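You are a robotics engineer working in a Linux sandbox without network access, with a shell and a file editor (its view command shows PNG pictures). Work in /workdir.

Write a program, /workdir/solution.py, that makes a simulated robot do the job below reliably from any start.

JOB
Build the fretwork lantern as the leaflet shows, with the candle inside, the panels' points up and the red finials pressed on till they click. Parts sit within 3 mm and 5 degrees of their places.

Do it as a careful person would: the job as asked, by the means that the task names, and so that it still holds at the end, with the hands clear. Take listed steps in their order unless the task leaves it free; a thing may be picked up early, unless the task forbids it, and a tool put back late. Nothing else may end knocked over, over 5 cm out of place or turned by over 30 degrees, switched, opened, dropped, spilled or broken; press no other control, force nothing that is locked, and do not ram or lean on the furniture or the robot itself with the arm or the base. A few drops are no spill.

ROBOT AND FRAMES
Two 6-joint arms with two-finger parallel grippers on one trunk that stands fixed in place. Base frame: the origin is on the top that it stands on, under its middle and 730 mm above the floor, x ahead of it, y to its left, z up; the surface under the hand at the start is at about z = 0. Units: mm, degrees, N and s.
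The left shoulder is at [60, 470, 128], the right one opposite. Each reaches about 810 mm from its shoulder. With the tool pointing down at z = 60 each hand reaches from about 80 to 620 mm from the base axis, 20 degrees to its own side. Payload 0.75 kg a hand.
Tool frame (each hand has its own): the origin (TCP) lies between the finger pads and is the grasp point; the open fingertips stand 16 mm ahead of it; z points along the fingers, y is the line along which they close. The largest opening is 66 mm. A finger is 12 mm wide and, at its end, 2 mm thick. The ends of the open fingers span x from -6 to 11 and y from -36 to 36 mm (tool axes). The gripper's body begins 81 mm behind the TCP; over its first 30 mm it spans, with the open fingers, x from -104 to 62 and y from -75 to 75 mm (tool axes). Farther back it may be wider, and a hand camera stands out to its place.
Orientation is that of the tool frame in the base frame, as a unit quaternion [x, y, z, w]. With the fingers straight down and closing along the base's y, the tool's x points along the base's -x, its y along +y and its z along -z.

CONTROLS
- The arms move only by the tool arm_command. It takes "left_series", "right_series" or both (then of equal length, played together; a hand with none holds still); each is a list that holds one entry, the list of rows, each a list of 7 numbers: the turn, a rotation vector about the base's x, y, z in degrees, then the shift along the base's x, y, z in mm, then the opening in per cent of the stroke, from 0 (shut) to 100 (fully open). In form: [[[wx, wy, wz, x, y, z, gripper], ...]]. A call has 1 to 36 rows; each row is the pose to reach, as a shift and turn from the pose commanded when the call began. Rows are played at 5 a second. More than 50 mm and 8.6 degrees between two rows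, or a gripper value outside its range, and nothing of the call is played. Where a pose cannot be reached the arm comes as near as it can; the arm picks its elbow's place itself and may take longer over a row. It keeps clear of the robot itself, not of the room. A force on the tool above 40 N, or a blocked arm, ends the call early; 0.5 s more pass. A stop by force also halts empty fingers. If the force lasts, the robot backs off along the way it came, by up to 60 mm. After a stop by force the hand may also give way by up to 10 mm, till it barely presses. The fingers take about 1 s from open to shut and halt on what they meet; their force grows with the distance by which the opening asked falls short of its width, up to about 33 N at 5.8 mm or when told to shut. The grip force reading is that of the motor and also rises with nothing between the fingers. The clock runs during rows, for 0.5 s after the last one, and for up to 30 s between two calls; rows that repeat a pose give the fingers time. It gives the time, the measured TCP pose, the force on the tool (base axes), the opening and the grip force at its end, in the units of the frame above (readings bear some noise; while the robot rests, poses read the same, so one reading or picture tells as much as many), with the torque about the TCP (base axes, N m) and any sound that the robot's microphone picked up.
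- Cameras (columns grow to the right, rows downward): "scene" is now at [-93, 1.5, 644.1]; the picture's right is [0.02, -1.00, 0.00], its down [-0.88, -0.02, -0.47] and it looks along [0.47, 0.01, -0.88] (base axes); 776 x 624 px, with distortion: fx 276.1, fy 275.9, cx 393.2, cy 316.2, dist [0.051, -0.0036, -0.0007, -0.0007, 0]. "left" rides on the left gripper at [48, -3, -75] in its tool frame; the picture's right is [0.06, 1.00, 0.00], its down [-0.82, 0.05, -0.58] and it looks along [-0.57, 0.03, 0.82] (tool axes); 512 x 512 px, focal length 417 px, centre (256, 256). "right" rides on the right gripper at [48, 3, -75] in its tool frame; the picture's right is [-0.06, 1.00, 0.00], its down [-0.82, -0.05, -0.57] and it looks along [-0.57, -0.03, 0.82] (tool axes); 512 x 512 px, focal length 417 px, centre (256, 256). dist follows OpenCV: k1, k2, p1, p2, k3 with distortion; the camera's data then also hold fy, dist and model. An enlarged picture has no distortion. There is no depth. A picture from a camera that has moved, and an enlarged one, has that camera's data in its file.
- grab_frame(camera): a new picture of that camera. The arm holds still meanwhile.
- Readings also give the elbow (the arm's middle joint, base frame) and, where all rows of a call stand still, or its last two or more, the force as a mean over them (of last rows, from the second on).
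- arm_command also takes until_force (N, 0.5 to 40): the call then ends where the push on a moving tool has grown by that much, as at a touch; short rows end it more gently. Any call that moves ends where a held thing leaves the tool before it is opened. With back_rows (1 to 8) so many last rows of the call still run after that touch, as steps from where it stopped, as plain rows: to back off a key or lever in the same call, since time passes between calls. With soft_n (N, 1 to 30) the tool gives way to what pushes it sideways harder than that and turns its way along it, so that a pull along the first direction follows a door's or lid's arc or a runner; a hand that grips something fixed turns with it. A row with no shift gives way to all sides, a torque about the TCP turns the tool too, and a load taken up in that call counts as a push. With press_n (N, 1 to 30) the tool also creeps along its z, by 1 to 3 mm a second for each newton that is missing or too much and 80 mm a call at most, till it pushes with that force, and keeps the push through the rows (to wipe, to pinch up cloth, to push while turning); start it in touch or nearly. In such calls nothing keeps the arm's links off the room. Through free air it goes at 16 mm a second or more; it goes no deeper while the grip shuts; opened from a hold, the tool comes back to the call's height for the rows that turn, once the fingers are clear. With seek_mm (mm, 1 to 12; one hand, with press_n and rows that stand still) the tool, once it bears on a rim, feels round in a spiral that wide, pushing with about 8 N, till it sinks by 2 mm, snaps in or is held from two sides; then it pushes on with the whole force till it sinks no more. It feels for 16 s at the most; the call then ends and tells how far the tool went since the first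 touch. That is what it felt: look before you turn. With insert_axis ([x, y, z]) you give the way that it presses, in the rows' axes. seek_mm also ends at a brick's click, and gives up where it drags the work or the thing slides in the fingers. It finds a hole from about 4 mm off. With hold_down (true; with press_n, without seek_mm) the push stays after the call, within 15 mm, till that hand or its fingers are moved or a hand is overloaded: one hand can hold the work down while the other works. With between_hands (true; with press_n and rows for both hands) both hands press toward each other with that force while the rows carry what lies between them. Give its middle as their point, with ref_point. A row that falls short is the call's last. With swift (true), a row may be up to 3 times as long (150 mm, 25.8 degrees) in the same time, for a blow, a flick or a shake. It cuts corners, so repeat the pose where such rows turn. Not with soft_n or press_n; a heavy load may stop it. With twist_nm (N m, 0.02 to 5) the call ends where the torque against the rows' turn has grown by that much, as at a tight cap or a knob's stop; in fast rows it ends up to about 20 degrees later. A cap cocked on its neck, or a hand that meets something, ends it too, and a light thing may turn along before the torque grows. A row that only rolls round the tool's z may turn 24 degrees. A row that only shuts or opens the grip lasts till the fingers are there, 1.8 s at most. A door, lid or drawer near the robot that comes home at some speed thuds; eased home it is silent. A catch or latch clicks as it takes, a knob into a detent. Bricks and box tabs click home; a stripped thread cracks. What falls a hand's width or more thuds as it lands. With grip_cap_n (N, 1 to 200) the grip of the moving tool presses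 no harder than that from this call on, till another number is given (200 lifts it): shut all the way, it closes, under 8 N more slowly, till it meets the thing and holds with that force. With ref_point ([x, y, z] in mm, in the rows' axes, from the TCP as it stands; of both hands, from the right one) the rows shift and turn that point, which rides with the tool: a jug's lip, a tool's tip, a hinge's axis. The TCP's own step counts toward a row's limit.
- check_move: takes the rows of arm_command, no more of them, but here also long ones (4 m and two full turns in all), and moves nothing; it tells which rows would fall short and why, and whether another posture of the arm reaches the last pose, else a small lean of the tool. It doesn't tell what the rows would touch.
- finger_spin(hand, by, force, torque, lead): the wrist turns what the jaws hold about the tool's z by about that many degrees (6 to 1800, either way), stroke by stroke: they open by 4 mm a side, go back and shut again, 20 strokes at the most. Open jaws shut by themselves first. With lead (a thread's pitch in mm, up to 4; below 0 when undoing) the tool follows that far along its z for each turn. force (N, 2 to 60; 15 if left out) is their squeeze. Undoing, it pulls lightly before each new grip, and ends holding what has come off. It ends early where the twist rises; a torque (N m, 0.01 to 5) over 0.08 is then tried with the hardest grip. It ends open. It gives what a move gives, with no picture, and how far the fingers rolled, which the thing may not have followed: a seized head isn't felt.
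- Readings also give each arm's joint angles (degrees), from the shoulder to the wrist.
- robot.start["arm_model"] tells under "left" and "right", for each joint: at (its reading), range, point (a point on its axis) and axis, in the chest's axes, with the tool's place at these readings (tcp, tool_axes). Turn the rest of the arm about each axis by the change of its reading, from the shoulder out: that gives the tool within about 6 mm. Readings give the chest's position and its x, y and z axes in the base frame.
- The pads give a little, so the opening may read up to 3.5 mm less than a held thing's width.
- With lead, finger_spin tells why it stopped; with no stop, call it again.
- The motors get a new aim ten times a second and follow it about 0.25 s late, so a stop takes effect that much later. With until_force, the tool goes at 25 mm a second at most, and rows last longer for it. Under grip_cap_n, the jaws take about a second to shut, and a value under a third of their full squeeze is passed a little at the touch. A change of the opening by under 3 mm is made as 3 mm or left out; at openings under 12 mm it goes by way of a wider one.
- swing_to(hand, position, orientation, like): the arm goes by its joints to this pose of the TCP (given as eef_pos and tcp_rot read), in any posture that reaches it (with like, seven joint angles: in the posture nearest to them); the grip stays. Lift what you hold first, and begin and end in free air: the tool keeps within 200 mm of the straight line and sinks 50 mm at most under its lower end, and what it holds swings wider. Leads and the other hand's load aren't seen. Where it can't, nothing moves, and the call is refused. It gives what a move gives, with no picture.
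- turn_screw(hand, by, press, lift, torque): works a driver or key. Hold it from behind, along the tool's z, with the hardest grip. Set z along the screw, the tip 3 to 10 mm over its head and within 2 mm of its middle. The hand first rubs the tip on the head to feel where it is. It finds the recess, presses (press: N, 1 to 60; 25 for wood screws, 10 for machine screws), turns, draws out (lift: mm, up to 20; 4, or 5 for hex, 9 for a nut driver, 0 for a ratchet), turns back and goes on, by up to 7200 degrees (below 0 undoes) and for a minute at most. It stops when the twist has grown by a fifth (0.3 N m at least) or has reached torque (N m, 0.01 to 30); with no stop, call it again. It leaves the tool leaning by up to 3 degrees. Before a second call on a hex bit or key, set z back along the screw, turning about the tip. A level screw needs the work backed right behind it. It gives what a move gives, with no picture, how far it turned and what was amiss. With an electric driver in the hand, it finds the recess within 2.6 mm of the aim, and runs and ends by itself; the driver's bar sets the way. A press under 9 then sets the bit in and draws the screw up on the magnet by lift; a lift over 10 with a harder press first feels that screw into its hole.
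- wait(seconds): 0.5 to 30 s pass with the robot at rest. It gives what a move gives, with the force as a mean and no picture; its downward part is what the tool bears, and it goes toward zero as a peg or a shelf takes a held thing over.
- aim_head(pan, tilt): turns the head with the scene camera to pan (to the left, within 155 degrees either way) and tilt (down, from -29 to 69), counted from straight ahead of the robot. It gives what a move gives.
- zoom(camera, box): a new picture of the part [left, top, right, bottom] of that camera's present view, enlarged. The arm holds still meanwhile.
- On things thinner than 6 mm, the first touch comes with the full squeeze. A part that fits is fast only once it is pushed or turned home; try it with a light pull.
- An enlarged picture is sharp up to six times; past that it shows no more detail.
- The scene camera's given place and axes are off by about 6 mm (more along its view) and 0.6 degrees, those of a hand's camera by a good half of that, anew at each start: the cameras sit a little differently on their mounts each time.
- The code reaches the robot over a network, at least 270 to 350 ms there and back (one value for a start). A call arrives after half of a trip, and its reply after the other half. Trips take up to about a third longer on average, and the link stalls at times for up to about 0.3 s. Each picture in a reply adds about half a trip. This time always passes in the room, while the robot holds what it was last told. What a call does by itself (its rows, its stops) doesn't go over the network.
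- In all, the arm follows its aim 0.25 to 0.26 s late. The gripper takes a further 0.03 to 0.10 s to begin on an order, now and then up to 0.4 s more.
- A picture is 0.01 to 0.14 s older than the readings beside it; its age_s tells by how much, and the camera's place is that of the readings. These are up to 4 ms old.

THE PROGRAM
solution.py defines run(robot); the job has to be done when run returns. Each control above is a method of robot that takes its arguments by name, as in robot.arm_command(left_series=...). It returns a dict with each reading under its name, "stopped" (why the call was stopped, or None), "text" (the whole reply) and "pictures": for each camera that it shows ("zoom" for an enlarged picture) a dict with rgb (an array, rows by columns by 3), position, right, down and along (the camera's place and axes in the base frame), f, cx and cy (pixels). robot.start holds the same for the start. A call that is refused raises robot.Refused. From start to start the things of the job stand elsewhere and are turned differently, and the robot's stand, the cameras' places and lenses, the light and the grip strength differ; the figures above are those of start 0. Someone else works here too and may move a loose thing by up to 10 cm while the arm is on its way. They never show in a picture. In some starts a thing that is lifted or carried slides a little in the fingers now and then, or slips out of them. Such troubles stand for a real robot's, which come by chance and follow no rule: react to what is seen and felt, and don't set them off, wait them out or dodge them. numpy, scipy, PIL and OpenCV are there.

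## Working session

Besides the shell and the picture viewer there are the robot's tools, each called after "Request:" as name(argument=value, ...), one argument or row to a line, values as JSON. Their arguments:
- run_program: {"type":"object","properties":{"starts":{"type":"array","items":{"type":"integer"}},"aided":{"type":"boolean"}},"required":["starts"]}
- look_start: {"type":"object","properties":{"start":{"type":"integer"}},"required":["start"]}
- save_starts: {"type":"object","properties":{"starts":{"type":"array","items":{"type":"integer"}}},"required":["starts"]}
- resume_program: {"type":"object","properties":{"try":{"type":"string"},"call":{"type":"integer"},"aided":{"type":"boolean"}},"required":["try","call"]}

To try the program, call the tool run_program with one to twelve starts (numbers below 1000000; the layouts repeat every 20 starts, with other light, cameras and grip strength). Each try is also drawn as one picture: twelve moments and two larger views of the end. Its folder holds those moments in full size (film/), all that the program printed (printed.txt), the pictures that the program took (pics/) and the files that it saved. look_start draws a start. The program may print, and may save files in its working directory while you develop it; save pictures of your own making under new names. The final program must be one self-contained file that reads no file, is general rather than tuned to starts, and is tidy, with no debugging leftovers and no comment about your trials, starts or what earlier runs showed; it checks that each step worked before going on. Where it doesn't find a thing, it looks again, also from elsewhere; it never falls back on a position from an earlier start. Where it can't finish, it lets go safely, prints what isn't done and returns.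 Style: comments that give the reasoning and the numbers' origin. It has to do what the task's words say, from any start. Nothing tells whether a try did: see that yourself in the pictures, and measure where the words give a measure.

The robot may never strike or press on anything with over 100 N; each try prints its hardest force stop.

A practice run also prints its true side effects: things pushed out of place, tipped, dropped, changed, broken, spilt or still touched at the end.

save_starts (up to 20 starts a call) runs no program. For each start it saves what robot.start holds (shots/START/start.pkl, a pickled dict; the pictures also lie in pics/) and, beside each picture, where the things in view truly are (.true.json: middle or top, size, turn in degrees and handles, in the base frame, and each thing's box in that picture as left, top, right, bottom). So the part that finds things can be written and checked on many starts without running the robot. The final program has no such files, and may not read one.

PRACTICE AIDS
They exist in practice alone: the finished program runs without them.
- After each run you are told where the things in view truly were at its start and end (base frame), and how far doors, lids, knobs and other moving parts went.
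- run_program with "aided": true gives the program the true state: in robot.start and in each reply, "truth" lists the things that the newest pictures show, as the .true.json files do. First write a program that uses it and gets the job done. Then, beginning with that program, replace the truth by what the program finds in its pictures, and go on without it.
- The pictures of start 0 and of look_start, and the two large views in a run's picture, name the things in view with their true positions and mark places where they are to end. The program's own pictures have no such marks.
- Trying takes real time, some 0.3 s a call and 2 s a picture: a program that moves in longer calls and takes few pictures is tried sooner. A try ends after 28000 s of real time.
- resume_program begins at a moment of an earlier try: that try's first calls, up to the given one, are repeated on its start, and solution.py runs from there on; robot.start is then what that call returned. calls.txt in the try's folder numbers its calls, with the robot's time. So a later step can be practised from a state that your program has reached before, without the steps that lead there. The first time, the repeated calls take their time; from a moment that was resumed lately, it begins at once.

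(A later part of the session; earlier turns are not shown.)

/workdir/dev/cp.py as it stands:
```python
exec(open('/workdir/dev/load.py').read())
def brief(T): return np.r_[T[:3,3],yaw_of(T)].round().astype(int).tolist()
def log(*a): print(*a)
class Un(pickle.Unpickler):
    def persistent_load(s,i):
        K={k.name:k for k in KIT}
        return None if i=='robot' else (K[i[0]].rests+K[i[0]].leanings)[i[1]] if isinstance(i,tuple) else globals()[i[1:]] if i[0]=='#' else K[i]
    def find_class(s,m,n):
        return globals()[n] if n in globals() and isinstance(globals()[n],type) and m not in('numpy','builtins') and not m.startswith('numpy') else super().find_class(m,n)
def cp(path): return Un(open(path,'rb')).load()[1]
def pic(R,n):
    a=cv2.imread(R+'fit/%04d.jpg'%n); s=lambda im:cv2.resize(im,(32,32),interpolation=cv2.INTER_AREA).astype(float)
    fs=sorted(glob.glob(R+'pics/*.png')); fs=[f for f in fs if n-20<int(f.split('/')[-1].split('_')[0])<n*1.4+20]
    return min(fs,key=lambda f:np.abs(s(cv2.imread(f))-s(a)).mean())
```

```bash
cd /workdir; cat src/j_job.py
```

```text
# ----------------------------------------------------------------------------
# The job.
# ----------------------------------------------------------------------------
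class Job(Table):
    GUIDES = {CANDLE: CUP, PANEL: POST, ROOF: POST, FINIAL: ROOF, COWL: ROOF}       # what each kind goes into
    RELAY = 4.0         # the price of setting a part down and taking it anew
    ELBOW_ROOM = 135.0  # loose parts nearer to the lantern's axis can't be taken once it stands
    RAKE = 150.0        # the length of a stroke that draws a part into reach
    SPARE = np.array([3.5, 2, 14, 4, 4, 6])     # degrees at each joint's end that leave some 10 mm of reach

    def __init__(self, robot):
        super().__init__(robot)
        self.site, self.placed = None, False

    # -- where to build --
    @staticmethod
    def rise(kind):
        """How far above its seat a part is clear of the lantern."""
        return kind.entry + (PIN if kind is PANEL else 0) + 10

    def lift(self, thing):
        if self.built() and apart(thing.pose, self.foot.pose) < FOOT.radius and thing.pose[2, 3] > 12:
            return self.rise(thing.kind)
        return 28 if thing.rest.rack else 12

    @staticmethod
    def gaps(points, solids):
        """The room round each of these points."""
        flat = points.reshape(-1, 3)
        return np.min([solid.distance(apply(inv(T), flat)) for solid, T in solids], axis=0).reshape(points.shape[:-1])

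    def best_site(self, sites, price, margin):
        """Adds to each site's price that of bringing every part to its seat there. Returns the least, and its site."""
        for kind in (PANEL, POST, ROOF, FINIAL, COWL, CUP):
            sources = [handling(self.arms, kind, [thing.pose], self.lift(thing))[0] for thing in self.loose(kind)]
            for seat in kind.seats if sources else []:
                there = handling(self.arms, kind, sites @ seat, self.rise(kind), margin)
                relayed = there.min(axis=1) + (self.RELAY / 2 if kind.standing else np.inf)
                direct = [(there + here - here.min()).min(axis=1) if np.isfinite(here.min()) else relayed
                          for here in sources]
                price = price + np.minimum(direct, relayed).mean(axis=0) * (1.0 if kind.standing is None else 0.5)
            sites, price = (k[np.argsort(price)[:300]] for k in (sites, price))
        return price[0], sites[0]

    def choose_site(self, fixed=()):
        """The place for the foot at which the arms can best bring every part to its seat. Small parts can be put
        aside, unless they are fixed. A new place should have reach to spare: the foot lands a few millimetres off."""
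        sites = np.array([self.foot.pose] + [frame([x, y, 0], rot_z(a)) for x in range(130, 350, 10)
                                             for y in range(-150, 200, 10) for a in range(0, 90, 10)])
        small = [thing for thing in self.loose() if thing.kind.round and thing not in fixed]
        rim = np.array([(x, y, 10, 1) for x, y in itertools.product(range(-64, 65, 16), repeat=2)
                        if max(abs(x), abs(y)) == 64 or x == y == 0])
        room = self.gaps((rim @ sites.transpose(0, 2, 1))[..., :3], self.solids(but=small + [self.foot])).min(axis=1)
        room[0] = 30.0
        sites, price = sites[room > 6], np.maximum(25 - room[room > 6], 0) / 10
        for thing in small:
            price += self.RELAY / 2 * np.array([self.in_the_way(thing, site) for site in sites])
        # The head should see every panel's face, not its edge.
        sight = np.degrees(np.arctan2(*(sites[:, :2, 3] - self.head.eye[:2]).T[::-1]))
        price += np.maximum(25 - np.abs(wrap([yaw_of(site) for site in sites] - sight, 90)), 0) / 10
        options = [self.best_site(sites[:1], price[:1], 3.0)] + [
            self.best_site(sites, price + extra * self.RELAY, np.maximum(share * self.SPARE, 2.0))
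            for share, extra in ((1.0, 0.5), (0.75, 1.5), (0.0, 3.0))]
        self.site = min(options, key=lambda option: option[0])[1]
        log('site', brief(self.site), [round(float(o[0]), 1) for o in options], 'foot', brief(self.foot.pose))  # dev

    @staticmethod
    def beside(thing, site):
        """The gap between a thing and the foot at a site."""
        return np.abs(apply(inv(site), thing.pose[:3, 3])[:2]).max() - 64 - thing.kind.radius

    def in_the_way(self, thing, site):
        if thing.kind in (CUP, CANDLE):         # these are taken while the foot is still bare
            return self.beside(thing, site) < 14
        return apart(thing.pose, site) < self.ELBOW_ROOM + thing.kind.radius

    # -- bringing parts --
    def plan(self, thing, goals, rise, holds=None, tight=False):
        return make_plan(self.ready, self.solids(but=[thing]), thing, self.lift(thing), goals, rise, holds, tight)

    def free_spots(self, thing):
        """Poses in which a thing can stand out of the lantern's way, each with a price for being cramped or far."""
        kind, site = thing.kind, self.foot.pose if self.built() else self.site
        spots = np.array([frame([x, y, 0], rot_z(a)) for x in range(110, 440, 20) for y in range(-340, 341, 20)
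                          for a in ([0] if kind.round else [0, 30, 60])])
        room = self.gaps(spots[:, :3, 3] + 10 * UP, self.solids(but=[thing])) - kind.radius
        far = lengths(spots[:, :3, 3] - site[:3, 3]) > self.ELBOW_ROOM + kind.radius + 10
        free = (room > 15) & (far | (thing is self.foot))
        spots = spots[free]
        return spots, np.maximum(50 - room[free], 0) / 15 + lengths(spots[:, :3, 3] - thing.pose[:3, 3]) / 400

    def onward(self, kind, poses, goals, rise):
        """The price of bringing a part from each of these poses to one of goals."""
        return (handling(self.arms, kind, poses, 12) + handling(self.arms, kind, goals, rise).min(axis=0)).min(axis=1)

    def plan_relay(self, thing, goals, rise):
        """A plan that stands a thing on a free spot from which it can be brought to one of goals,
        at the cost of both moves."""
        kind = thing.kind
        if kind.standing is None:
            return None
        spots, price = self.free_spots(thing)
        there = handling(self.ready, kind, spots, 12)
        price += (there + handling(self.ready, kind, [thing.pose], self.lift(thing))).min(axis=1)
        price += self.onward(kind, spots, goals, rise)
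        best = None
        for k in np.argsort(price)[:5]:
            first = np.isfinite(price[k]) and self.plan(thing, [spots[k]], 12)
            stood = Thing(kind, spots[k], kind.standing)
            second = first and make_plan(self.arms, self.solids(but=[thing]), stood, 12, goals, rise)
            if second:
                first.cost += second.cost + self.RELAY
                best = first if best is None or first.cost < best.cost else best
        return best

    def tipped_poses(self, thing, goals, rise, tilts):
        """For each tilt, a thing's poses in every direction at 15 roomy spots from which it can be brought on."""
        kind, spots = thing.kind, []
        free, price = self.free_spots(thing)
        price += self.onward(kind, free, goals, rise)
        price += np.maximum(90 - self.gaps(free[:, :3, 3] + 10 * UP, self.solids(but=[thing])), 0) / 20
        for k in np.argsort(price):
            if len(spots) < 15 and all(apart(free[k], spot) > 50 for spot in spots):
                spots.append(free[k])
        return [np.array([spot @ frame(R=rot_z(yaw)) @ T @ frame(R=rot_z(roll)) for spot in spots for yaw in TWELFTHS
                          for roll in (QUARTERS if kind is POST else [0])]) for T in map(kind.tipped, tilts)]

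    def plan_righting(self, thing, goals, rise, tight):
        """For a thing that has tumbled: a plan to let go of it so nearly upright that it stands, or else lying so
        that the next grasp can bring it to one of goals or stand it up. One grasp turns it by 100 degrees at most."""
        kind, holds = thing.kind, thing.kind.holds + steep_holds(thing.kind)
        tilts = [*filter(kind.rights_itself, (0, 15, 30, 45)), tilt_of(kind.rests[1].pose)]
        *standing, lying = self.tipped_poses(thing, goals, rise, tilts)
        best = next(filter(None, (self.plan(thing, poses, 12, holds, tight) for poses in standing)), None)
        if best or not self.plan(thing, lying, 12, holds, tight):
            return best
        for pose in lying[np.argsort(self.onward(kind, lying, goals, rise))]:
            first, laid = self.plan(thing, [pose], 12, holds, tight), Thing(kind, pose, thing.rest)
            second = first and (self.plan(laid, goals, rise) or self.plan(laid, standing[-1], 12, holds))
            if second:
                first.cost += second.cost
                best = first if best is None or first.cost < best.cost else best
                if best.cost < 2 * self.RELAY:
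                    break
        return best

    def shoves(self, thing):
        """Free shifts over the table, the most promising first, after which a thing that is hemmed in could be
        picked up. There are none for a thing that is racked, lies on another, bears others or might topple."""
        kind, solids = thing.kind, self.solids(but=[thing])
        cloud, holds = apply(thing.pose, kind.cloud), kind.holds + (steep_holds(kind) if thing.tumbled else [])

        def pick_up(shift):
            there = Thing(kind, shifted(thing.pose, shift), thing.rest)
            return make_plan(self.ready, solids, there, 12, [there.pose], 12, holds)

        low = cloud[:, 2].min() < 4 and cloud[:, 2].max() < 50
        if not low or thing.rest.rack or thing is self.foot and self.built() or pick_up(np.zeros(3)):
            return []
        least, options = min(self.gaps(cloud, solids).min(), 4.0) - 2.0, []
        for way in (rot_z(a)[:, 0] for a in ALL_ROUND):
            for far in range(10, 140, 10):
                if self.gaps(cloud + far * way, solids).min() < least:
                    break
                plan = far % 30 == 10 and far > 10 and pick_up(far * way)
                options += [(plan.cost + far / 30, far * way)] if plan else []
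        return [shift for _, shift in sorted(options, key=lambda option: option[0])]

    def stroke(self, thing, shift):
        """An arm, a pose and a move with which the shut fingers shift a thing: from behind, or the foot by its recess.
        None if there is no room for that."""
        way, middle = unit(shift), apply(thing.pose, thing.kind.core).mean(axis=0)
        if thing is self.foot:
            start, idle = apply(thing.pose, (FOOT_TOP - RECESS_DEPTH) * UP), RECESS_RADIUS - 10
        else:
            behind = ((middle - apply(thing.pose, thing.kind.cloud)) @ way).max() + 18
            start, idle = (middle - behind * way) * (1, 1, 0) + 5 * UP, 12
        move, ways = shift + idle * way, []
        for arm, lean in itertools.product(self.ready, LEANS):
            poses = np.array([frame(start, rot_z(yaw)) @ fingertip(lean)[0] for yaw in ALL_ROUND])
            prices = strain(arm, poses, 12) + strain(arm, shifted(poses, move), 12) + (lean / 22) ** 2
            ways += [(price, arm, T) for price, T in zip(prices, poses) if np.isfinite(price)]
        rooms = {arm: [Room(arm, self.solids(but), 0.0) for but in ([], [thing])] for arm in self.ready}
        for _, arm, T in sorted(ways, key=lambda way: way[0]):
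            before, after = rooms[arm]
            if (before.along(shifted(T, 5 * UP), 25 * UP, 1.0) > 0 and after.along(T, move, 1.0) > 0
                    and after.along(shifted(T, move), 30 * UP, 1.0) > 0):
                return arm, T, move
        return None

    def shove(self, thing):
        """Shifts a thing that no grasp can get at, in steps, so that the arm won't press on if it catches."""
        for shift in self.shoves(thing)[:12]:
            stroke = self.stroke(thing, shift)
            if stroke:
                break
        else:
            raise Trouble(f"neither arm can bring the {thing.kind.name} to its place")
        arm, T, move = stroke
        log(thing.kind.name, 'SHOVE', arm.name, 'lean', round(180 - tilt_of(T)), brief(thing.pose), shift)  # dev
        self.use(arm)
        self.go(arm, arm.joints_for(shifted(T, 30 * UP)), opening=0.0)
        arm.slide(shifted(T, 8 * UP), pace=4)
        for share in np.linspace(0, 1, 2 + int(norm(move) / 15)):
            goal = shifted(T, share * move - 2 * UP)
            arm.slide(goal, pace=3, free=False)
            log('   shoving', difference(arm.tool, goal), arm.reply[arm.name + '_wrist_force'])  # dev
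            if norm(difference(arm.tool, goal)[:3]) > 15:       # friction alone keeps the hand up to 10 mm behind
                break
        arm.slide(shifted(arm.tool, 30 * UP), pace=4, free=False)
        thing.pose, thing.sure, thing.tried = shifted(thing.pose, share * shift), False, []
        self.examine(thing)

    def fetch(self, things, goals, rise, holds=None):
        """Takes one of the things in a grasp that serves for one of goals, by way of a free spot if need be."""
        for thing in things:
            if not thing.sure:
                self.examine(thing)
        for _ in range(7):
            direct = list(filter(None, (self.plan(thing, goals, rise, holds) for thing in things)))
            plans, tumbled = direct.copy(), [thing for thing in things if thing.tumbled]
            if all(plan.cost > 2 * self.RELAY for plan in direct):
                plans += filter(None, (self.plan_relay(thing, goals, rise) for thing in things))
            if not plans:
                plans += filter(None, (self.plan_righting(t, goals, rise, tight=False) for t in tumbled))
            if all(plan.thing.tries(plan.arm, plan.grasp) for plan in plans):       # none, or only what has failed
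                direct += filter(None, (self.plan(thing, goals, rise, holds, tight=True) for thing in things))
                plans += direct
            if not plans:
                plans = list(filter(None, (self.plan_righting(t, goals, rise, tight=True) for t in tumbled)))
            if not plans:
                self.shove(things[0])
                continue
            plan = min(plans, key=lambda p: p.cost)
            log(plan.thing.kind.name, 'direct' if plan in direct else 'RELAY', plan.arm.name, round(plan.cost, 1), 'lean', round(180 - tilt_of(plan.grasp)), brief(plan.thing.pose @ plan.turn), brief(plan.goal))  # dev
            if self.take(plan, self.lift(plan.thing)):
                if plan in direct:
                    return plan.arm
                self.set_down(plan.arm, plan.goal)
        raise Trouble(f"the {things[0].kind.name} can't be got hold of")

    def station(self, arm, goals, rise):
        """Of the held part's poses at goals, the best one for the way that it is held now."""
        kind = arm.load.kind
        room = Room(arm, self.solids(), kind.opening)
        goal = best_station(room, kind, goals, inv(arm.hold), rise, tight=True, held=True)[1]
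< truncated lines 249-441 >
...), arm.reply[arm.name + '_wrist_force'])  # dev
                if arm.carried[2, 3] - goal[2, 3] < near:
                    break
                self.see_load(arm, self.watch(arm, kind, place), 0.5)       # it may only have slid in the fingers
                log('   looked', difference(thing.pose, self.foot.pose @ place)[:3], round(tilt_of(thing.pose), 1))  # dev
                if apart(thing.pose, self.foot.pose @ place) > 4 or tilt_of(thing.pose) > 5:
                    raise Trouble(f"the {kind.name} has caught on something")
                if thing.pose[2, 3] - place[2, 3] < near:
                    break
            else:
                if stage or thing.pose[2, 3] - place[2, 3] > 0.3 * kind.entry:      # else it will drop home by itself
                    raise Trouble(f"the {kind.name} sticks on its way in")

    def bring(self, kind, place):
        """Fetches a part, lowers it into its place and lets go of it."""
        goals, rise = [shifted(self.foot.pose @ place, kind.proud * UP)], self.rise(kind) - kind.proud
        misfits = [thing for thing in self.loose(kind) if apart(thing.pose, goals[0]) < 15]
        arm = self.busy or self.fetch(misfits or self.needed(kind), goals, rise)
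        thing, goal = arm.load, self.station(arm, goals, rise)
        turn = inv(goals[0]) @ goal
        self.go(arm, arm.joints_for(shifted(goal, rise * UP) @ inv(arm.hold)))
        arm.snapped = False
        offset = self.enter(arm, place, turn)
        self.lower(arm, place, shifted(self.foot.pose @ place @ turn, offset))
        thing.place = thing.seat = place
        thing.done = kind is FINIAL and arm.snapped
        self.leave(arm)
        return thing

    def sits(self, thing):
        """Looks whether a part sits in its place: in the hand's and the head's picture together,
        or else in either alone, since the two may disagree by a millimetre."""
        kind, place = thing.kind, thing.place
        views = self.watch(min(self.arms, key=lambda arm: apart(arm.tool, self.foot.pose)), kind, place)
        middle, sigma = kind.core.mean(axis=0), [1.0, 1.0, 1.0, 0.7, 0.7, 0.1 if kind.round else 1.0]
        for some, enough in ((views, 0.8), (views[1:], 0.7), (views[:1], 0.7)):
            fit = self.fit(some, thing, [shifted(self.foot.pose @ place, kind.proud * UP)], sigma)
            seat = inv(self.foot.pose) @ fit.pose
            log('   left at', round(fit.support, 2), fit.count, difference(seat, place), len(some))  # dev
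            if (fit.support > enough and fit.count > 25 and tilt_of(seat) < 4
                    and norm(apply(seat, middle) - apply(place, middle)) < 3.0 + kind.proud):
                thing.pose, thing.seat = fit.pose, seat
                return not (kind is POST and self.face(thing, views))
        return False

    def press_on(self, finial):
        """Presses a finial on with the end of the shut fingers, since it would slide in their grip.
        It clicks at 10 to 20 N."""
        ways = []
        for arm, lean in itertools.product(self.ready, (0, 10, -10, 20, -20, 30, -30)):
            touch, point = fingertip(lean)
            touch = shifted(touch, FINIAL_HEIGHT * UP)
            room = Room(arm, self.solids(but=[finial]), 0.0)
            price, pose = best_station(room, FINIAL, [upright(finial.pose)], touch, 15)
            if pose is not None:
                ways.append((price + (lean / 10) ** 2 + apart(arm.tool, pose) / 200, arm, point, pose @ touch))
        if not ways:
            raise Trouble("neither arm can press on the finial")
        _, arm, point, T = min(ways, key=lambda way: way[0])
        self.use(arm)
        self.go(arm, arm.joints_for(shifted(T, 15 * UP)), opening=0.0)
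        arm.snapped = False
        arm.slide(shifted(T, 5 * UP), pace=4)
        arm.settle(shifted(T, 5 * UP), point, within=1.0, tries=3)
        arm.slide(T, pace=2, free=False)
        for force in range(9, 37, 3):
            arm.bear(arm.readings(T), point, force)
            log('   press', arm.name, force, apply(arm.tool, point) - apply(T, point), difference(arm.tool, T)[3:], arm.reply[arm.name + '_wrist_force'])  # dev
            if arm.snapped or arm.pressure > 27:      # the robot stops at 40 N
                break
        finial.done = arm.snapped
        arm.bear(arm.readings(T), point, 0)
        arm.draw_back(20)
        if not finial.done:
            raise Trouble("the finial didn't click")

    def install(self, kind, place):
        """Fills a place; tried again, it goes on from where it got to."""
        self.place_foot()
        thing = next((part for part in self.built(kind) if np.allclose(part.place, place)), None)
        thing = thing or self.bring(kind, place)
        if not thing.done and not self.sits(thing):
            self.use(None)          # the hand may have been in the head's way
            if not self.sits(thing):
                view = self.head_shot(thing.pose[:3, 3])
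                thing.pose = self.fit([view], thing, [thing.pose], [2, 2, 5, 3, 3, 2], 2500).pose
                thing.seat = thing.place = None
                raise Trouble(f"the {kind.name} doesn't sit in its place")
        if kind is FINIAL and not thing.done:
            self.press_on(thing)
        thing.done = True

    # -- parts out of reach --
    def strays(self):
        """The small parts that neither hand could take, even with nothing else on the table."""
        stood = {thing: Thing(thing.kind, frame([*thing.pose[:2, 3], 0]), thing.kind.standing)
                 for thing in self.loose() if thing.kind.round}
        return [thing for thing, same in stood.items() if not make_plan(self.arms, STAND, same, 12, [same.pose], 12)]

    def rakes(self, thing):
        """Poses of a post behind a thing, from which a stroke draws it into reach along a free way.
        The post leans over the thing, which keeps that from tipping."""
        kind = thing.kind
        starts = np.array([frame([*thing.pose[:2, 3], 0], rot_z(a)) for a in ALL_ROUND])
        ways = starts[:, None] @ np.array([frame([x, 0, 0]) for x in np.linspace(-50, self.RAKE - 10, 12)])
        free = self.gaps(ways[..., :3, 3] + 10 * UP, self.solids(but=[thing])).min(axis=1) > kind.radius + 10
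        price = np.where(free, handling(self.ready, kind, ways[:, -1], 12).min(axis=1), np.inf)
        return [start @ frame([-kind.radius - 20, 0, 4]) @ POST.tipped(tilt) @ frame(R=rot_z(roll))
                for start in starts[price < price.min() + 1.5] for tilt in (35, 45) for roll in QUARTERS]

    def rake(self, thing):
        """Draws a thing nearer with a post, which is held high up to reach the farther."""
        goals = self.rakes(thing)
        if not goals:
            raise Deadlock(f"the {thing.kind.name} can't be drawn into reach")
        arm = self.busy or self.fetch(self.loose(POST) or self.built(POST), goals, 30, reaching((0, 0, 88.0), QUARTERS))
        goal = self.station(arm, goals, 30)
        way = unit(goal[:3, 2] * (1, 1, 0))
        self.go(arm, arm.joints_for(shifted(goal, 30 * UP) @ inv(arm.hold)))
        self.see_load(arm, [arm.look()], 0.5)
        if self.room(arm).along(shifted(goal, 30 * UP) @ inv(arm.hold), self.RAKE * way, 0.0) < 0:
            raise Trouble(f"there is no room to draw the {thing.kind.name} nearer")
        for move in (0 * way, self.RAKE * way, (self.RAKE - 10) * way + 30 * UP):
            arm.slide(shifted(goal, move) @ inv(arm.hold), pace=4, free=False)
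            v = self.head_shot(apply(arm.carried, (0, 0, 0))); f = self.fit([v], arm.load, [arm.carried], [4, 4, 2, 1, 1, 1]); log('   raking', brief(arm.carried), round(tilt_of(arm.carried), 1), round(f.support, 2), difference(f.pose, arm.carried), arm.q)  # dev

    def rake_in(self):
        """Borrows a post from the lantern, draws a part that is out of reach nearer with it, and puts it back."""
        for thing in self.strays()[:1]:
            self.rake(thing)
        for place in self.unfilled(POST):
            self.install(POST, place)
        self.locate()
        for thing in self.strays():
            raise Trouble(f"the {thing.kind.name} is still out of reach")

    # -- when things go wrong --
    def put_back(self, arm):
        """Stands the held thing on a free spot, or puts it back as and where it was taken from, and lets go."""
        thing, kind = arm.load, arm.load.kind
        if not thing.rest.rack:
            spots, price = self.free_spots(thing)
            room = Room(arm, self.solids(), kind.opening)
            for goals in (spots[np.argsort(price)[:40]] @ kind.tipped(0), [thing.home]):
                goal = best_station(room, kind, goals, inv(arm.hold), 12, tight=True)[1]
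                if goal is not None:
                    return self.set_down(arm, goal)
            return self.lay_down(arm)
        home = self.station(arm, [thing.home], 28)
        self.go(arm, arm.joints_for(shifted(home, 30 * UP) @ inv(arm.hold)))
        for aside in ((0, 0), (0, 0), (1.5, 0), (-1.5, 0), (0, 1), (0, -1), (3, 0), (-3, 0)):
            self.see_load(arm, [arm.look()], 0.5)
            above = shifted(home @ frame([*aside, 0]), 24 * UP) @ inv(arm.hold)
            arm.settle(above, apply(arm.hold, kind.tips.mean(axis=0)), within=0.7, tries=3)
            arm.slide(shifted(above, -27 * UP), pace=3, free=False)
            if arm.carried[2, 3] - home[2, 3] < 6:
                return self.leave(arm)
            arm.slide(above, pace=4, free=False)
        raise Trouble(f"the {kind.name} won't go back into its rack")

    def draw_out(self, arm):
        """Lifts the held part clear of the lantern, which it may be pushing aside or tipping.
        If the lantern comes up with it, the part is lowered again and left where it is."""
        kind, start = arm.load.kind, arm.tool
        height = max(kind.seats[0][2, 3] + self.rise(kind) - arm.carried[2, 3], 0)
        if arm.joints_for(shifted(start, height * UP), margin=-1.0) is None:
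            return
        if height > self.rise(kind) - kind.entry + 15:
            arm.slide(shifted(start, 15 * UP), pace=2, free=False)
            fit = fit_pose([self.head_shot(self.foot.pose[:3, 3] + EAVES / 2 * UP)], self.lantern(self.built()),
                           self.foot.pose, [6, 6, 4, 3, 3, 3], arm.load_solids(), 6000)
            log('   drawn out', round(fit.support, 2), difference(fit.pose, self.foot.pose))  # dev
            if fit.support > 0.65 and (tilt_of(fit.pose) > 3 or fit.pose[2, 3] > 7):
                arm.slide(start, pace=2, free=False)
                self.leave(arm)
                raise Deadlock(f"the {kind.name} is jammed in the lantern")
        arm.slide(shifted(start, height * UP), pace=3, free=False)

    def recover(self):
        """Takes stock: what the fingers still hold, and where everything else is."""
        for arm in self.arms:
            arm.relax()
            if arm.load and arm.opening < min(0.4 * arm.load.kind.width, 3.0):
                self.forget(arm.load)
                arm.load = arm.hold = None
            if not arm.load and arm.asked == 0:
                arm.grip(min(arm.opening + 14, Arm.STROKE))
                arm.draw_back(BACK_OFF)
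            if arm.by_mast:
                arm.draw_back(BACK_OFF)
            if arm.load and self.built() and apart(arm.carried, self.foot.pose) < FOOT.radius:
                self.draw_out(arm)
        self.locate()

    def insist(self, step, *arguments):
        """Tries a step till it works, twelve times at the most. Returns whether it did.
        A part that has failed twice in one grasp is put back, to be taken anew."""
        for attempt in range(12):
            try:
                if attempt:
                    self.recover()
                if self.busy and attempt % 2 == 0:
                    self.put_back(self.busy)
                step(*arguments)
                checkpoint(self, step.__name__ + str(len(self.built())))  # dev
                return True
            except (Trouble, self.robot.Refused, ValueError) as trouble:    # the last from a fit with nothing to go on
                print(f"Trouble: {trouble}.")
                log('TROUBLE', trouble if isinstance(trouble, Trouble) else __import__('traceback').format_exc())  # dev
                if isinstance(trouble, Deadlock):
                    break
        return False

    # -- the whole of it --
    def find_foot(self):
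        self.survey()
        self.needed(FOOT)
        self.calibrate_all()

    def find_kit(self):
        self.survey()
        self.hunt_all()
        self.choose_site()

    def unfilled(self, kind):
        filled = [part.place for part in self.built(kind) if part.done]
        return [place for place in kind.seats if not any(np.allclose(place, other) for other in filled)]

    def fill(self, *kinds):
        return all(self.insist(self.install, kind, place) for kind in kinds for place in self.unfilled(kind))

    def build(self):
        for step in (self.find_foot, self.find_kit, self.place_foot):
            if step.__name__ in self.__dict__.setdefault('steps', []): continue  # dev
            self.steps.append(step.__name__)  # dev
            if not self.insist(step):
                return
        if self.fill(CUP, CANDLE, POST):
            if self.strays():       # once the panels are in, no post can be borrowed
                self.insist(self.rake_in)
            self.fill(POST, PANEL, ROOF, FINIAL, COWL)

    def lay_down(self, arm):
        """Lowers the held thing as it hangs, at a free spot if there is a way to one, and lets go once it bears."""
        spots, price = self.free_spots(arm.load)
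        hanging = frame(R=arm.carried[:3, :3])
        hanging[2, 3] = -apply(hanging, arm.load.kind.cloud)[:, 2].min()
        with contextlib.suppress(Trouble):
            goal = self.station(arm, spots[np.argsort(price)[:60]] @ hanging, 12)
            self.go(arm, arm.joints_for(shifted(goal, 12 * UP) @ inv(arm.hold)))
        start = arm.tool
        for down in np.arange(arm.carried[2, 3] - hanging[2, 3] + 2, 0, -8)[::-1]:
            arm.slide(shifted(start, -down * UP), pace=3, free=False)
            if start[2, 3] - arm.tool[2, 3] < down - 6:
                break
        self.leave(arm)

    def finish(self):
        """Empties the hands, in the gentlest way that works, and takes them clear."""
        left = [f"{kind.name} ({len(self.unfilled(kind))})" for kind in KIT[1:] if self.unfilled(kind)]
        for step in (lambda: left and self.recover(), lambda: self.busy and self.put_back(self.busy),
                     lambda: self.busy and self.lay_down(self.busy), lambda: self.use(self.busy)):
            try:
                step()
            except Trouble as trouble:
                print(f"Trouble: {trouble}.")
        print("Not yet built in: " + ", ".join(left) if left else "The lantern is built.")


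def run(robot):
    job = Job(robot)
    try:
        job.build()
    finally:
        job.finish()
```

```bash
cd /workdir; sed -n 245,445p src/j_job.py
```

```text
        """Of the held part's poses at goals, the best one for the way that it is held now."""
        kind = arm.load.kind
        room = Room(arm, self.solids(), kind.opening)
        goal = best_station(room, kind, goals, inv(arm.hold), rise, tight=True, held=True)[1]
        if goal is None:
            raise Trouble(f"the {kind.name} can't be put in its place as it is held")
        return goal

    def is_shut_in(self, thing):
        """Whether the lantern, once it stands, will keep the hands from a part that they must lean over it to take."""
        solids = self.solids(but=[self.foot] + [other for other in self.loose() if other.kind.round])
        tower = [(box((-72, 72), (-72, 72), (0, EAVES + 45)), self.site)]
        plans = [make_plan(self.arms, solids + more, thing, 12, [thing.pose], 12) for more in ([], tower)]
        return plans[0] and (plans[1] is None or plans[1].cost > plans[0].cost + 2 * self.RELAY)

    def plan_aside(self, thing):
        """A plan that takes a small part out of the lantern's way, if it is in it."""
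        kind = thing.kind
        late = kind in (FINIAL, COWL)           # these are taken when the lantern stands
        if not (kind.round and self.in_the_way(thing, self.site) or late and self.is_shut_in(thing)):
            return None
        if not thing.sure:
            self.examine(thing)
        goals, rise = shifted(self.site @ kind.seats, kind.proud * UP), self.rise(kind)
        return self.plan_relay(thing, goals, rise) or thing.tumbled and self.plan_righting(thing, goals, rise, False)

    def clear_site(self):
        for _ in range(12):
            plan = next(filter(None, map(self.plan_aside, self.loose())), None)
            if plan is None:
                return
            log(plan.thing.kind.name, 'ASIDE', plan.arm.name, round(plan.cost, 1), 'lean', round(180 - tilt_of(plan.grasp)), brief(plan.thing.pose @ plan.turn), brief(plan.goal))  # dev
            if self.take(plan, self.lift(plan.thing)):
                self.set_down(plan.arm, plan.goal)

    def on_site(self, within):
        """Whether the foot is within so many millimetres, and as many degrees, of its site."""
        turn = wrap(yaw_of(self.foot.pose) - yaw_of(self.site), 90)
        return apart(self.foot.pose, self.site) < within and abs(turn) < within and tilt_of(self.foot.pose) < 4

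    def blockers(self):
        """The small parts that stand where the foot is to go."""
        return [thing for thing in self.loose() if thing.kind.round and self.beside(thing, self.site) < 5]

    def place_foot(self):
        """Clears the site and brings the foot there; and again if it stands badly once the arms are calibrated
        on it, or if someone moves it while it is bare."""
        self.needed(FOOT)
        if self.built() or self.placed and self.on_site(8):
            return
        if self.busy and (self.busy.load is not self.foot or self.blockers()):
            self.put_back(self.busy)
        for _ in range(3):
            if not self.busy:
                self.clear_site()
            if self.blockers() and not self.on_site(3):
                self.choose_site(fixed=self.blockers())
                continue
            if self.busy or not self.on_site(3):
                arm = self.busy or self.fetch([self.foot], [self.site], 12)
                self.set_down(arm, self.station(arm, [self.site], 12))
            self.calibrate_all()
            self.hunt_all()
            self.choose_site()
            if self.on_site(3):
                break
        self.site = self.foot.pose
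        self.clear_site()
        self.placed = True

    # -- putting parts in --
    def guides(self, kind, place):
        return [g for g in self.built(self.GUIDES.get(kind, FOOT)) if apart(g.place, place) < 70]

    def post_lookout(self, arm, kind, place):
        """Brings the other hand's camera to where it sees the held part from the side. The hand's own camera
        looks along the pads, and can hardly tell how a part has swung between them."""
        other = next((other for other in self.ready if other is not arm), None)
        if other is None or self.lookout:
            return
        mouth = shifted(self.foot.pose @ place, (kind.entry + 2) * UP)
        marks, across = apply(mouth, np.vstack([kind.tips, kind.core])), arm.tool[:3, 1]
        weights = np.r_[np.full(len(kind.tips), 1 / len(kind.tips)), np.full(len(kind.core), 1 / len(kind.core))]
        screens = self.solids() + arm.solids(arm.readings(shifted(arm.tool, (mouth - arm.carried)[:3, 3])))
        room = self.room(other, also=arm.solids(arm.readings(shifted(arm.tool, -self.rise(kind) * UP))))

        def price(q):
            eye = other.camera_at(q)[:3, 3]
            return (strain(other, other.tool_at(q), 0) / 4 - 2 * abs(unit(mouth[:3, 3] - eye) @ across)
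                    + weights @ hidden(eye, marks, screens, 0.0))

        choice = other.viewpoints([mouth[:3, 3] - 0.5 * kind.entry * UP], 280, 440)[:200]
        choice = [q for q in sorted(choice, key=price)[:40] if np.isfinite(price(q)) and room.at(q, 50.0) >= 50.0]
        if choice:
            q = min(choice, key=lambda q: price(q) + weights @ hidden(self.head.eye, marks, other.solids(q), 5.0) / 2)
            log('   lookout', round(price(q), 2), (other.camera_at(q) - mouth)[:3, 3], len(choice))  # dev
            self.go(other, q)
            self.lookout = other

    def watch(self, arm, kind, place):
        """Pictures from the hand, the lookout and the head, which tell how the lantern stands.
        What is left of each camera's error is taken out by fitting the lantern in its picture."""
        parts = [part for part in self.built() if KIT.index(part.kind) < KIT.index(kind) and not part.kind.round]
        lantern, others = self.lantern(parts), self.solids(but=[self.foot] + parts)
        point = apply(self.foot.pose @ place, 0.5 * kind.entry * UP)
        views = [arm.look(), self.head_shot(point)]
        if self.lookout:
            views.insert(1, self.lookout.look(point))
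            views[1].screens += arm.solids()
        if arm.load:
            arm.load.pose = arm.carried
            others += arm.load.solids()
        fit = fit_pose(views[-1:], lantern, self.foot.pose, [1.5, 1.5, 0.03, 0.02, 0.02, 1.0], others, tries=500)
        if fit.support > 0.6 and fit.count > 40:
            self.put(self.foot, upright(shifted(fit.pose, -fit.pose[2, 3] * UP)))
        sigma = [0.7, 0.7, 0.5, 0.1, 0.1, 0.15]
        fits = [fit_pose([view], lantern, self.foot.pose, sigma, others, tries=400) for view in views]
        found = [(view, fit) for view, fit in zip(views, fits) if fit.support > 0.55 and fit.count > 20]
        if not found:
            raise Trouble("the lantern isn't where it was")
        if self.lookout: log('      reg', *['%.2f/%d %s' % (f.support, f.count, difference(f.pose, self.foot.pose)[:3]) for f in fits])  # dev
        for view, fit in found:
            view.correct(self.foot.pose @ inv(fit.pose))
        views[0].slack = 16 * fits[0].covariance[:3, :3]        # a fit to a few edges is four times worse than it says
        return views

    def mouth(self, views, kind, place):
        """A part's pose as it first touches its place, allowing for how the parts that guide it stand just now;
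        and how far these have been pushed apart, each from their middle."""
        T, guides, splay = shifted(place, kind.entry * UP), self.guides(kind, place), 0.0
        if guides:
            points = np.array([[*(g.place if g.kind is POST else T)[:2, 3], T[2, 3]] for g in guides])
            moved = []
            for guide, point in zip(guides, points):
                fit = self.fit(views, guide, [guide.pose], [0.4, 0.4, 0.1, 0.4, 0.4, 0.1 if guide.kind.round else 0.8])
                seat = inv(self.foot.pose) @ fit.pose if fit.support > 0.7 else guide.seat
                moved.append(apply(seat @ inv(guide.place), point) - point)
            levers = points - T[:3, 3]
            turn = np.cross(levers, moved)[:, 2].sum() / ((levers ** 2).sum() + 1.0)
            T = nudged(T, np.r_[np.mean(moved, axis=0)[:2], 0, 0, 0, np.degrees(turn)])
            splay = lengths((moved - np.mean(moved, axis=0))[:, :2]).max()
            log('      guides', np.array(moved)[:, :2].ravel())  # dev
        return self.foot.pose @ T, splay

    def take_aim(self, arm, place, turn):
        """Looks at the held part and at its place. Returns its pose as it first touches that, the guides' splay,
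        how far each of its tips is from there, and where the arm's readings put it, less where it is seen."""
        thing, kind = arm.load, arm.load.kind
        views = self.watch(arm, kind, place)
        self.see_load(arm, views, 0.5)
        mouth, splay = self.mouth(views, kind, place)
        tips = apply(thing.pose, kind.tips)
        offset = (apply(arm.carried, kind.tips) - tips).mean(axis=0)
        return mouth @ turn, splay, tips - apply(mouth @ turn, kind.tips), offset

    def enter(self, arm, place, turn):
        """Gets the held part's tips into their holes. The arm lands within about half a millimetre of its aim, which
        is all the play there is, so it touches down lightly, looks, and tries again with the miss taken out.
        Returns where the arm's readings put the part, less where it is seen."""
        kind = arm.load.kind
        thing = arm.load  # dev
        middle, bias, planned = kind.tips.mean(axis=0), np.zeros(3), arm.hold
        for attempt in range(10):
            if attempt == (0 if kind is PANEL else 3):
                self.post_lookout(arm, kind, place)
            mouth, _, miss, offset = self.take_aim(arm, place, turn)
            log('   aim', attempt, 'miss', miss.mean(axis=0), 'turn', difference(thing.pose, mouth)[3:], 'reg', offset)  # dev
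            if norm(difference(arm.hold, planned)[3:]) > 8:
                raise Trouble(f"the {kind.name} has swung round in the fingers")
            T = shifted(mouth, offset + bias) @ inv(arm.hold)
            if attempt == 0 and kind is PANEL:          # there are only 2 mm between its ends and the pins
                arm.settle(shifted(T, (PIN + 6) * UP), apply(arm.hold, middle), within=1.0, tries=2)
            arm.slide(shifted(T, 5 * UP), pace=4)
            arm.settle(shifted(T, 5 * UP), apply(arm.hold, middle), within=0.7, tries=2)
            for push in (4.5, 7.5, 10.5):       # the joints may also stick short of their aim, with nothing touched
                arm.slide(shifted(T, -push * UP), pace=1.5, free=False)
                if arm.tool[2, 3] - T[2, 3] < -2.8 or arm.pressure > 1.5:
                    break
            _, splay, miss, offset = self.take_aim(arm, place, turn)
            mouth = _  # dev
            log('   try', attempt + 1, 'miss', miss.mean(axis=0), round(miss[:, 2].max(), 1), 'turn', difference(thing.pose, mouth)[3:], 'F', arm.reply[arm.name + '_wrist_force'], 'reg', offset)  # dev
            # A panel reaches only 4.4 mm into each groove: where one end pushes its post over, the other slips out.
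            if miss[:, 2].max() < -2.0 and norm(miss.mean(axis=0)[:2]) + (splay if kind is PANEL else 0) < 2.7:
                return offset
            bias -= 0.4 * np.clip(miss.mean(axis=0), -1.5, 1.5) * (1, 1, 0)
            arm.slide(shifted(arm.tool, (5 - min(miss[:, 2].min(), 0)) * UP), pace=3, free=False)
        raise Trouble(f"the {kind.name} won't go into its place")

    def lower(self, arm, place, goal):
        """Lowers the part to the goal in stages, each checked, and leans on it with 5 to 10 N if it sticks.
        The soft arm presses with about 0.7 N for each millimetre by which its aim lies beyond."""
        thing, kind = arm.load, arm.load.kind
        for stage in np.r_[np.arange(arm.carried[2, 3] - goal[2, 3] - 14, 10, -28), 0]:
            near = stage + (4.0 if stage else 2.0 + kind.proud)
            for push in (0.0 if stage else 3.0, 8.0, 14.0):
                arm.slide(shifted(goal, (stage - push) * UP) @ inv(arm.hold), pace=3, free=False)
                log('   lower', round(stage), push, difference(arm.carried, goal), arm.reply[arm.name + '_wrist_force'])  # dev
                if arm.carried[2, 3] - goal[2, 3] < near:
                    break
                self.see_load(arm, self.watch(arm, kind, place), 0.5)       # it may only have slid in the fingers
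                log('   looked', difference(thing.pose, self.foot.pose @ place)[:3], round(tilt_of(thing.pose), 1))  # dev
```

```bash
cd /workdir; ls runs/069_start4035 | head -50; grep -n "" runs/069_start4035/printed.txt | sed -n '1,400p' | grep -n -i -E "site|TROUBLE|direct|RELAY|rak|left at|Not yet" | cut -c1-220 | head -80
```

```text
calls.txt
cp_find_foot0.pkl
cp_find_kit0.pkl
cp_install1.pkl
cp_install10.pkl
cp_install11.pkl
cp_install12.pkl
cp_install13.pkl
cp_install2.pkl
cp_install3.pkl
cp_install4.pkl
cp_install5.pkl
cp_install6.pkl
cp_install7.pkl
cp_install8.pkl
cp_install9.pkl
cp_place_foot0.pkl
film
film.png
fit
fits.txt
log.txt
ov13.pkl
ov260.pkl
ov269.pkl
ov278.pkl
ov287.pkl
ov296.pkl
ov305.pkl
ov314.pkl
ov323.pkl
ov332.pkl
ov341.pkl
ov350.pkl
ov40.pkl
ov592.pkl
ov601.pkl
ov610.pkl
ov619.pkl
ov628.pkl
ov637.pkl
ov646.pkl
ov655.pkl
ov664.pkl
ov673.pkl
ov682.pkl
ov691.pkl
ov74.pkl
pics
plays.txt
1:1:Trouble: the left arm was stopped: out of reach.
2:2:Trouble: neither arm can bring the post to its place.
3:3:Trouble: neither arm can bring the post to its place.
4:4:Trouble: neither arm can bring the post to its place.
5:5:Trouble: neither arm can bring the post to its place.
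6:6:Trouble: neither arm can bring the post to its place.
7:7:Trouble: neither arm can bring the post to its place.
8:8:Trouble: neither arm can bring the post to its place.
9:9:Trouble: neither arm can bring the post to its place.
10:10:Trouble: neither arm can bring the post to its place.
11:11:Trouble: neither arm can bring the post to its place.
12:12:Trouble: neither arm can bring the post to its place.
13:13:Trouble: neither arm can bring the post to its place.
14:14:Trouble: neither arm can bring the finial to its place.
15:15:Trouble: neither arm can bring the finial to its place.
16:16:Trouble: neither arm can bring the finial to its place.
17:17:Trouble: neither arm can bring the finial to its place.
18:18:Trouble: neither arm can bring the finial to its place.
19:19:Trouble: neither arm can bring the finial to its place.
20:20:Trouble: neither arm can bring the finial to its place.
21:21:Trouble: neither arm can bring the finial to its place.
22:22:Trouble: neither arm can bring the finial to its place.
23:23:Trouble: neither arm can bring the finial to its place.
24:24:Trouble: neither arm can bring the finial to its place.
25:25:Trouble: neither arm can bring the finial to its place.
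26:26:Not yet built in: finial (2), cowl (1)
```

```bash
cd /workdir; grep -n -i -E "site|TROUBLE|direct|RELAY|rak|ASIDE|Not yet" runs/069_start4035/log.txt | cut -c1-200 | head -60; cat /tmp/fly2.py
```

```text
36:40 82 site [260.0, 60.0, 0.0, 0.0, 0.0, 80.0] [inf, 9.4, 13.4, 19.4] foot [57.8, 260.4, 0.0, -0.0, 0.1, 38.0]
38:40 82 finial ASIDE left 4.8 lean 0 [255.3, 89.7, -0.2, 0.2, 0.0, -75.0] [430.0, 340.0, 0.0, 0.0, 0.0, -15.0]
46:58 169 foot direct left 16.7 lean 25 [57.8, 260.4, 0.0, -0.0, 0.1, 38.0] [260.0, 60.0, 0.0, 0.0, 0.0, 80.0]
49:62 185 TROUBLE the left arm was stopped: out of reach
51:74 199 foot direct left 4.8 lean 15 [57.7, 260.8, 0.1, -0.3, -0.1, -141.9] [260.0, 60.0, 0.0, -0.0, -0.0, -100.0]
58:99 285 site [260.1, 59.9, -0.0, -0.0, -0.0, -99.9] [4.3, 6.3, 10.3, 16.3] foot [260.1, 59.9, -0.0, -0.0, -0.0, -99.9]
60:99 285 cup direct left 0.0 lean 0 [269.7, -44.8, -0.2, -0.3, 0.5, -75.0] [260.1, 59.9, 18.7, -0.0, 0.0, -69.9]
74:124 341 candle direct left 3.2 lean 30 [203.5, -187.6, -0.1, -0.3, -0.2, 75.0] [260.6, 60.0, 20.2, 0.0, 0.0, -84.9]
89:147 390 post direct left 0.0 lean 0 [173.9, 228.9, 20.1, 0.4, -0.1, -89.6] [298.0, 6.2, 22.0, -0.0, -0.0, -99.8]
107:181 458 post direct left 0.0 lean 0 [172.7, 336.7, 19.9, 0.0, -0.2, 0.6] [312.9, 97.9, 22.0, 0.0, 0.0, -10.0]
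123:205 509 post direct left 0.0 lean 0 [173.4, 282.8, 19.9, -0.1, -0.3, 91.0] [223.9, 113.0, 22.0, 0.0, 0.0, 79.1]
138:228 554 post direct left 0.7 lean 0 [174.1, 174.5, 20.0, 0.0, -0.1, 0.5] [206.4, 22.6, 22.0, 0.0, 0.0, 169.1]
152:250 602 TROUBLE neither arm can bring the post to its place
154:260 614 TROUBLE neither arm can bring the post to its place
156:269 624 TROUBLE neither arm can bring the post to its place
158:278 633 TROUBLE neither arm can bring the post to its place
160:287 643 TROUBLE neither arm can bring the post to its place
162:296 653 TROUBLE neither arm can bring the post to its place
164:305 663 TROUBLE neither arm can bring the post to its place
166:314 672 TROUBLE neither arm can bring the post to its place
168:323 682 TROUBLE neither arm can bring the post to its place
170:332 692 TROUBLE neither arm can bring the post to its place
172:341 702 TROUBLE neither arm can bring the post to its place
174:350 712 TROUBLE neither arm can bring the post to its place
175:350 712 panel direct left 0.5 lean 0 [302.2, 321.2, 3.9, -2.8, 0.3, 0.8] [305.6, 49.9, 22.0, -0.0, -0.0, -100.6]
200:385 793 panel direct left 0.3 lean 10 [302.3, 271.2, 3.9, 2.1, 0.5, 0.7] [269.0, 103.6, 22.0, 0.0, 0.0, -10.6]
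219:411 854 panel direct left 0.5 lean 0 [302.3, 221.0, 4.3, 2.1, 0.5, 0.7] [215.3, 66.9, 22.0, -0.0, -0.0, -100.7]
252:458 950 panel direct left 0.5 lean 0 [302.9, 171.2, 4.1, 2.2, 0.5, 0.6] [252.0, 13.0, 22.0, 0.0, 0.0, -10.7]
270:484 1010 roof direct left 2.0 lean 30 [347.5, -152.5, 11.7, 0.0, 0.0, 89.2] [260.6, 58.5, 127.0, 0.0, 0.0, 79.4]
286:509 1063 finial direct left 0.3 lean 0 [431.8, 342.1, -2.6, 0.3, 0.4, -29.7] [297.3, 4.4, 138.8, 0.0, 0.0, -70.7]
309:549 1150 finial direct left 3.4 lean 30 [143.6, -104.3, -0.3, 0.1, -0.5, -135.0] [314.4, 95.1, 138.8, 0.0, 0.0, -55.6]
328:580 1218 TROUBLE neither arm can bring the finial to its place
330:592 1231 TROUBLE neither arm can bring the finial to its place
332:601 1240 TROUBLE neither arm can bring the finial to its place
334:610 1248 TROUBLE neither arm can bring the finial to its place
336:619 1257 TROUBLE neither arm can bring the finial to its place
338:628 1266 TROUBLE neither arm can bring the finial to its place
340:637 1274 TROUBLE neither arm can bring the finial to its place
342:646 1282 TROUBLE neither arm can bring the finial to its place
344:655 1291 TROUBLE neither arm can bring the finial to its place
346:664 1300 TROUBLE neither arm can bring the finial to its place
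348:673 1308 TROUBLE neither arm can bring the finial to its place
350:682 1317 TROUBLE neither arm can bring the finial to its place
exec(open('/workdir/dev/cp.py').read())
import glob,time
def setup(f):
    job=cp(f)
    if job.on_site(3): return None
    job.things=[t for t in job.things if not (t.kind.round and job.in_the_way(t,job.site))]
    plan=job.plan(job.foot,[job.site],12) or job.plan(job.foot,[job.site],12,None,True)
    if not plan: return None
    arm=plan.arm
    for o in job.arms: o.q=o.joints_for(frame([250,-430*o.side,260],pointing(0)))
    arm.q=arm.readings(shifted(job.foot.pose@plan.turn@plan.grasp,12*UP)); arm.load=job.foot; arm.hold=inv(plan.grasp); arm.opening=38; arm.asked=0
    return job,arm,arm.readings(shifted(plan.goal,12*UP)@plan.grasp)
def top(job,arm,path,title):
    im=np.full((420,520,3),255,np.uint8); px=lambda p:np.c_[260-p[:,1]*.55,370-p[:,0]*.55].astype(np.int32)
    for s,T in job.solids():
        c=apply(T,s.corners); h=c[:,2].max()
        if h>200: c=c[c[:,2]<100]
        cv2.fillConvexPoly(im,cv2.convexHull(px(c)),(80,80,80) if h>60 else (200,200,200))
    for k,q in enumerate(path):
        P=apply(arm.tool_at(q)@arm.hold,FOOT.cloud); h=P[:,2].min()
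        if k%3==0 or k==len(path)-1: cv2.polylines(im,[cv2.convexHull(px(P))],True,(255,0,0) if h>70 else (0,160,0),1)
    cv2.putText(im,title,(5,20),0,.6,(0,0,0)); return im
if __name__=='__main__':
    ims=[]
    for f in ('056_start145','056_start151','057_start155','057_start156','057_start159','057_start153'):
        f=glob.glob('/workdir/runs/05*_'+f.split('_')[1]+'/cp_find_kit0.pkl')[-1]
        job,arm,q=setup(f); ims.append(top(job,arm,job.room(arm).route(q),f.split('/')[3]+' '+arm.name))
    save('/tmp/fly.png',ims)
```

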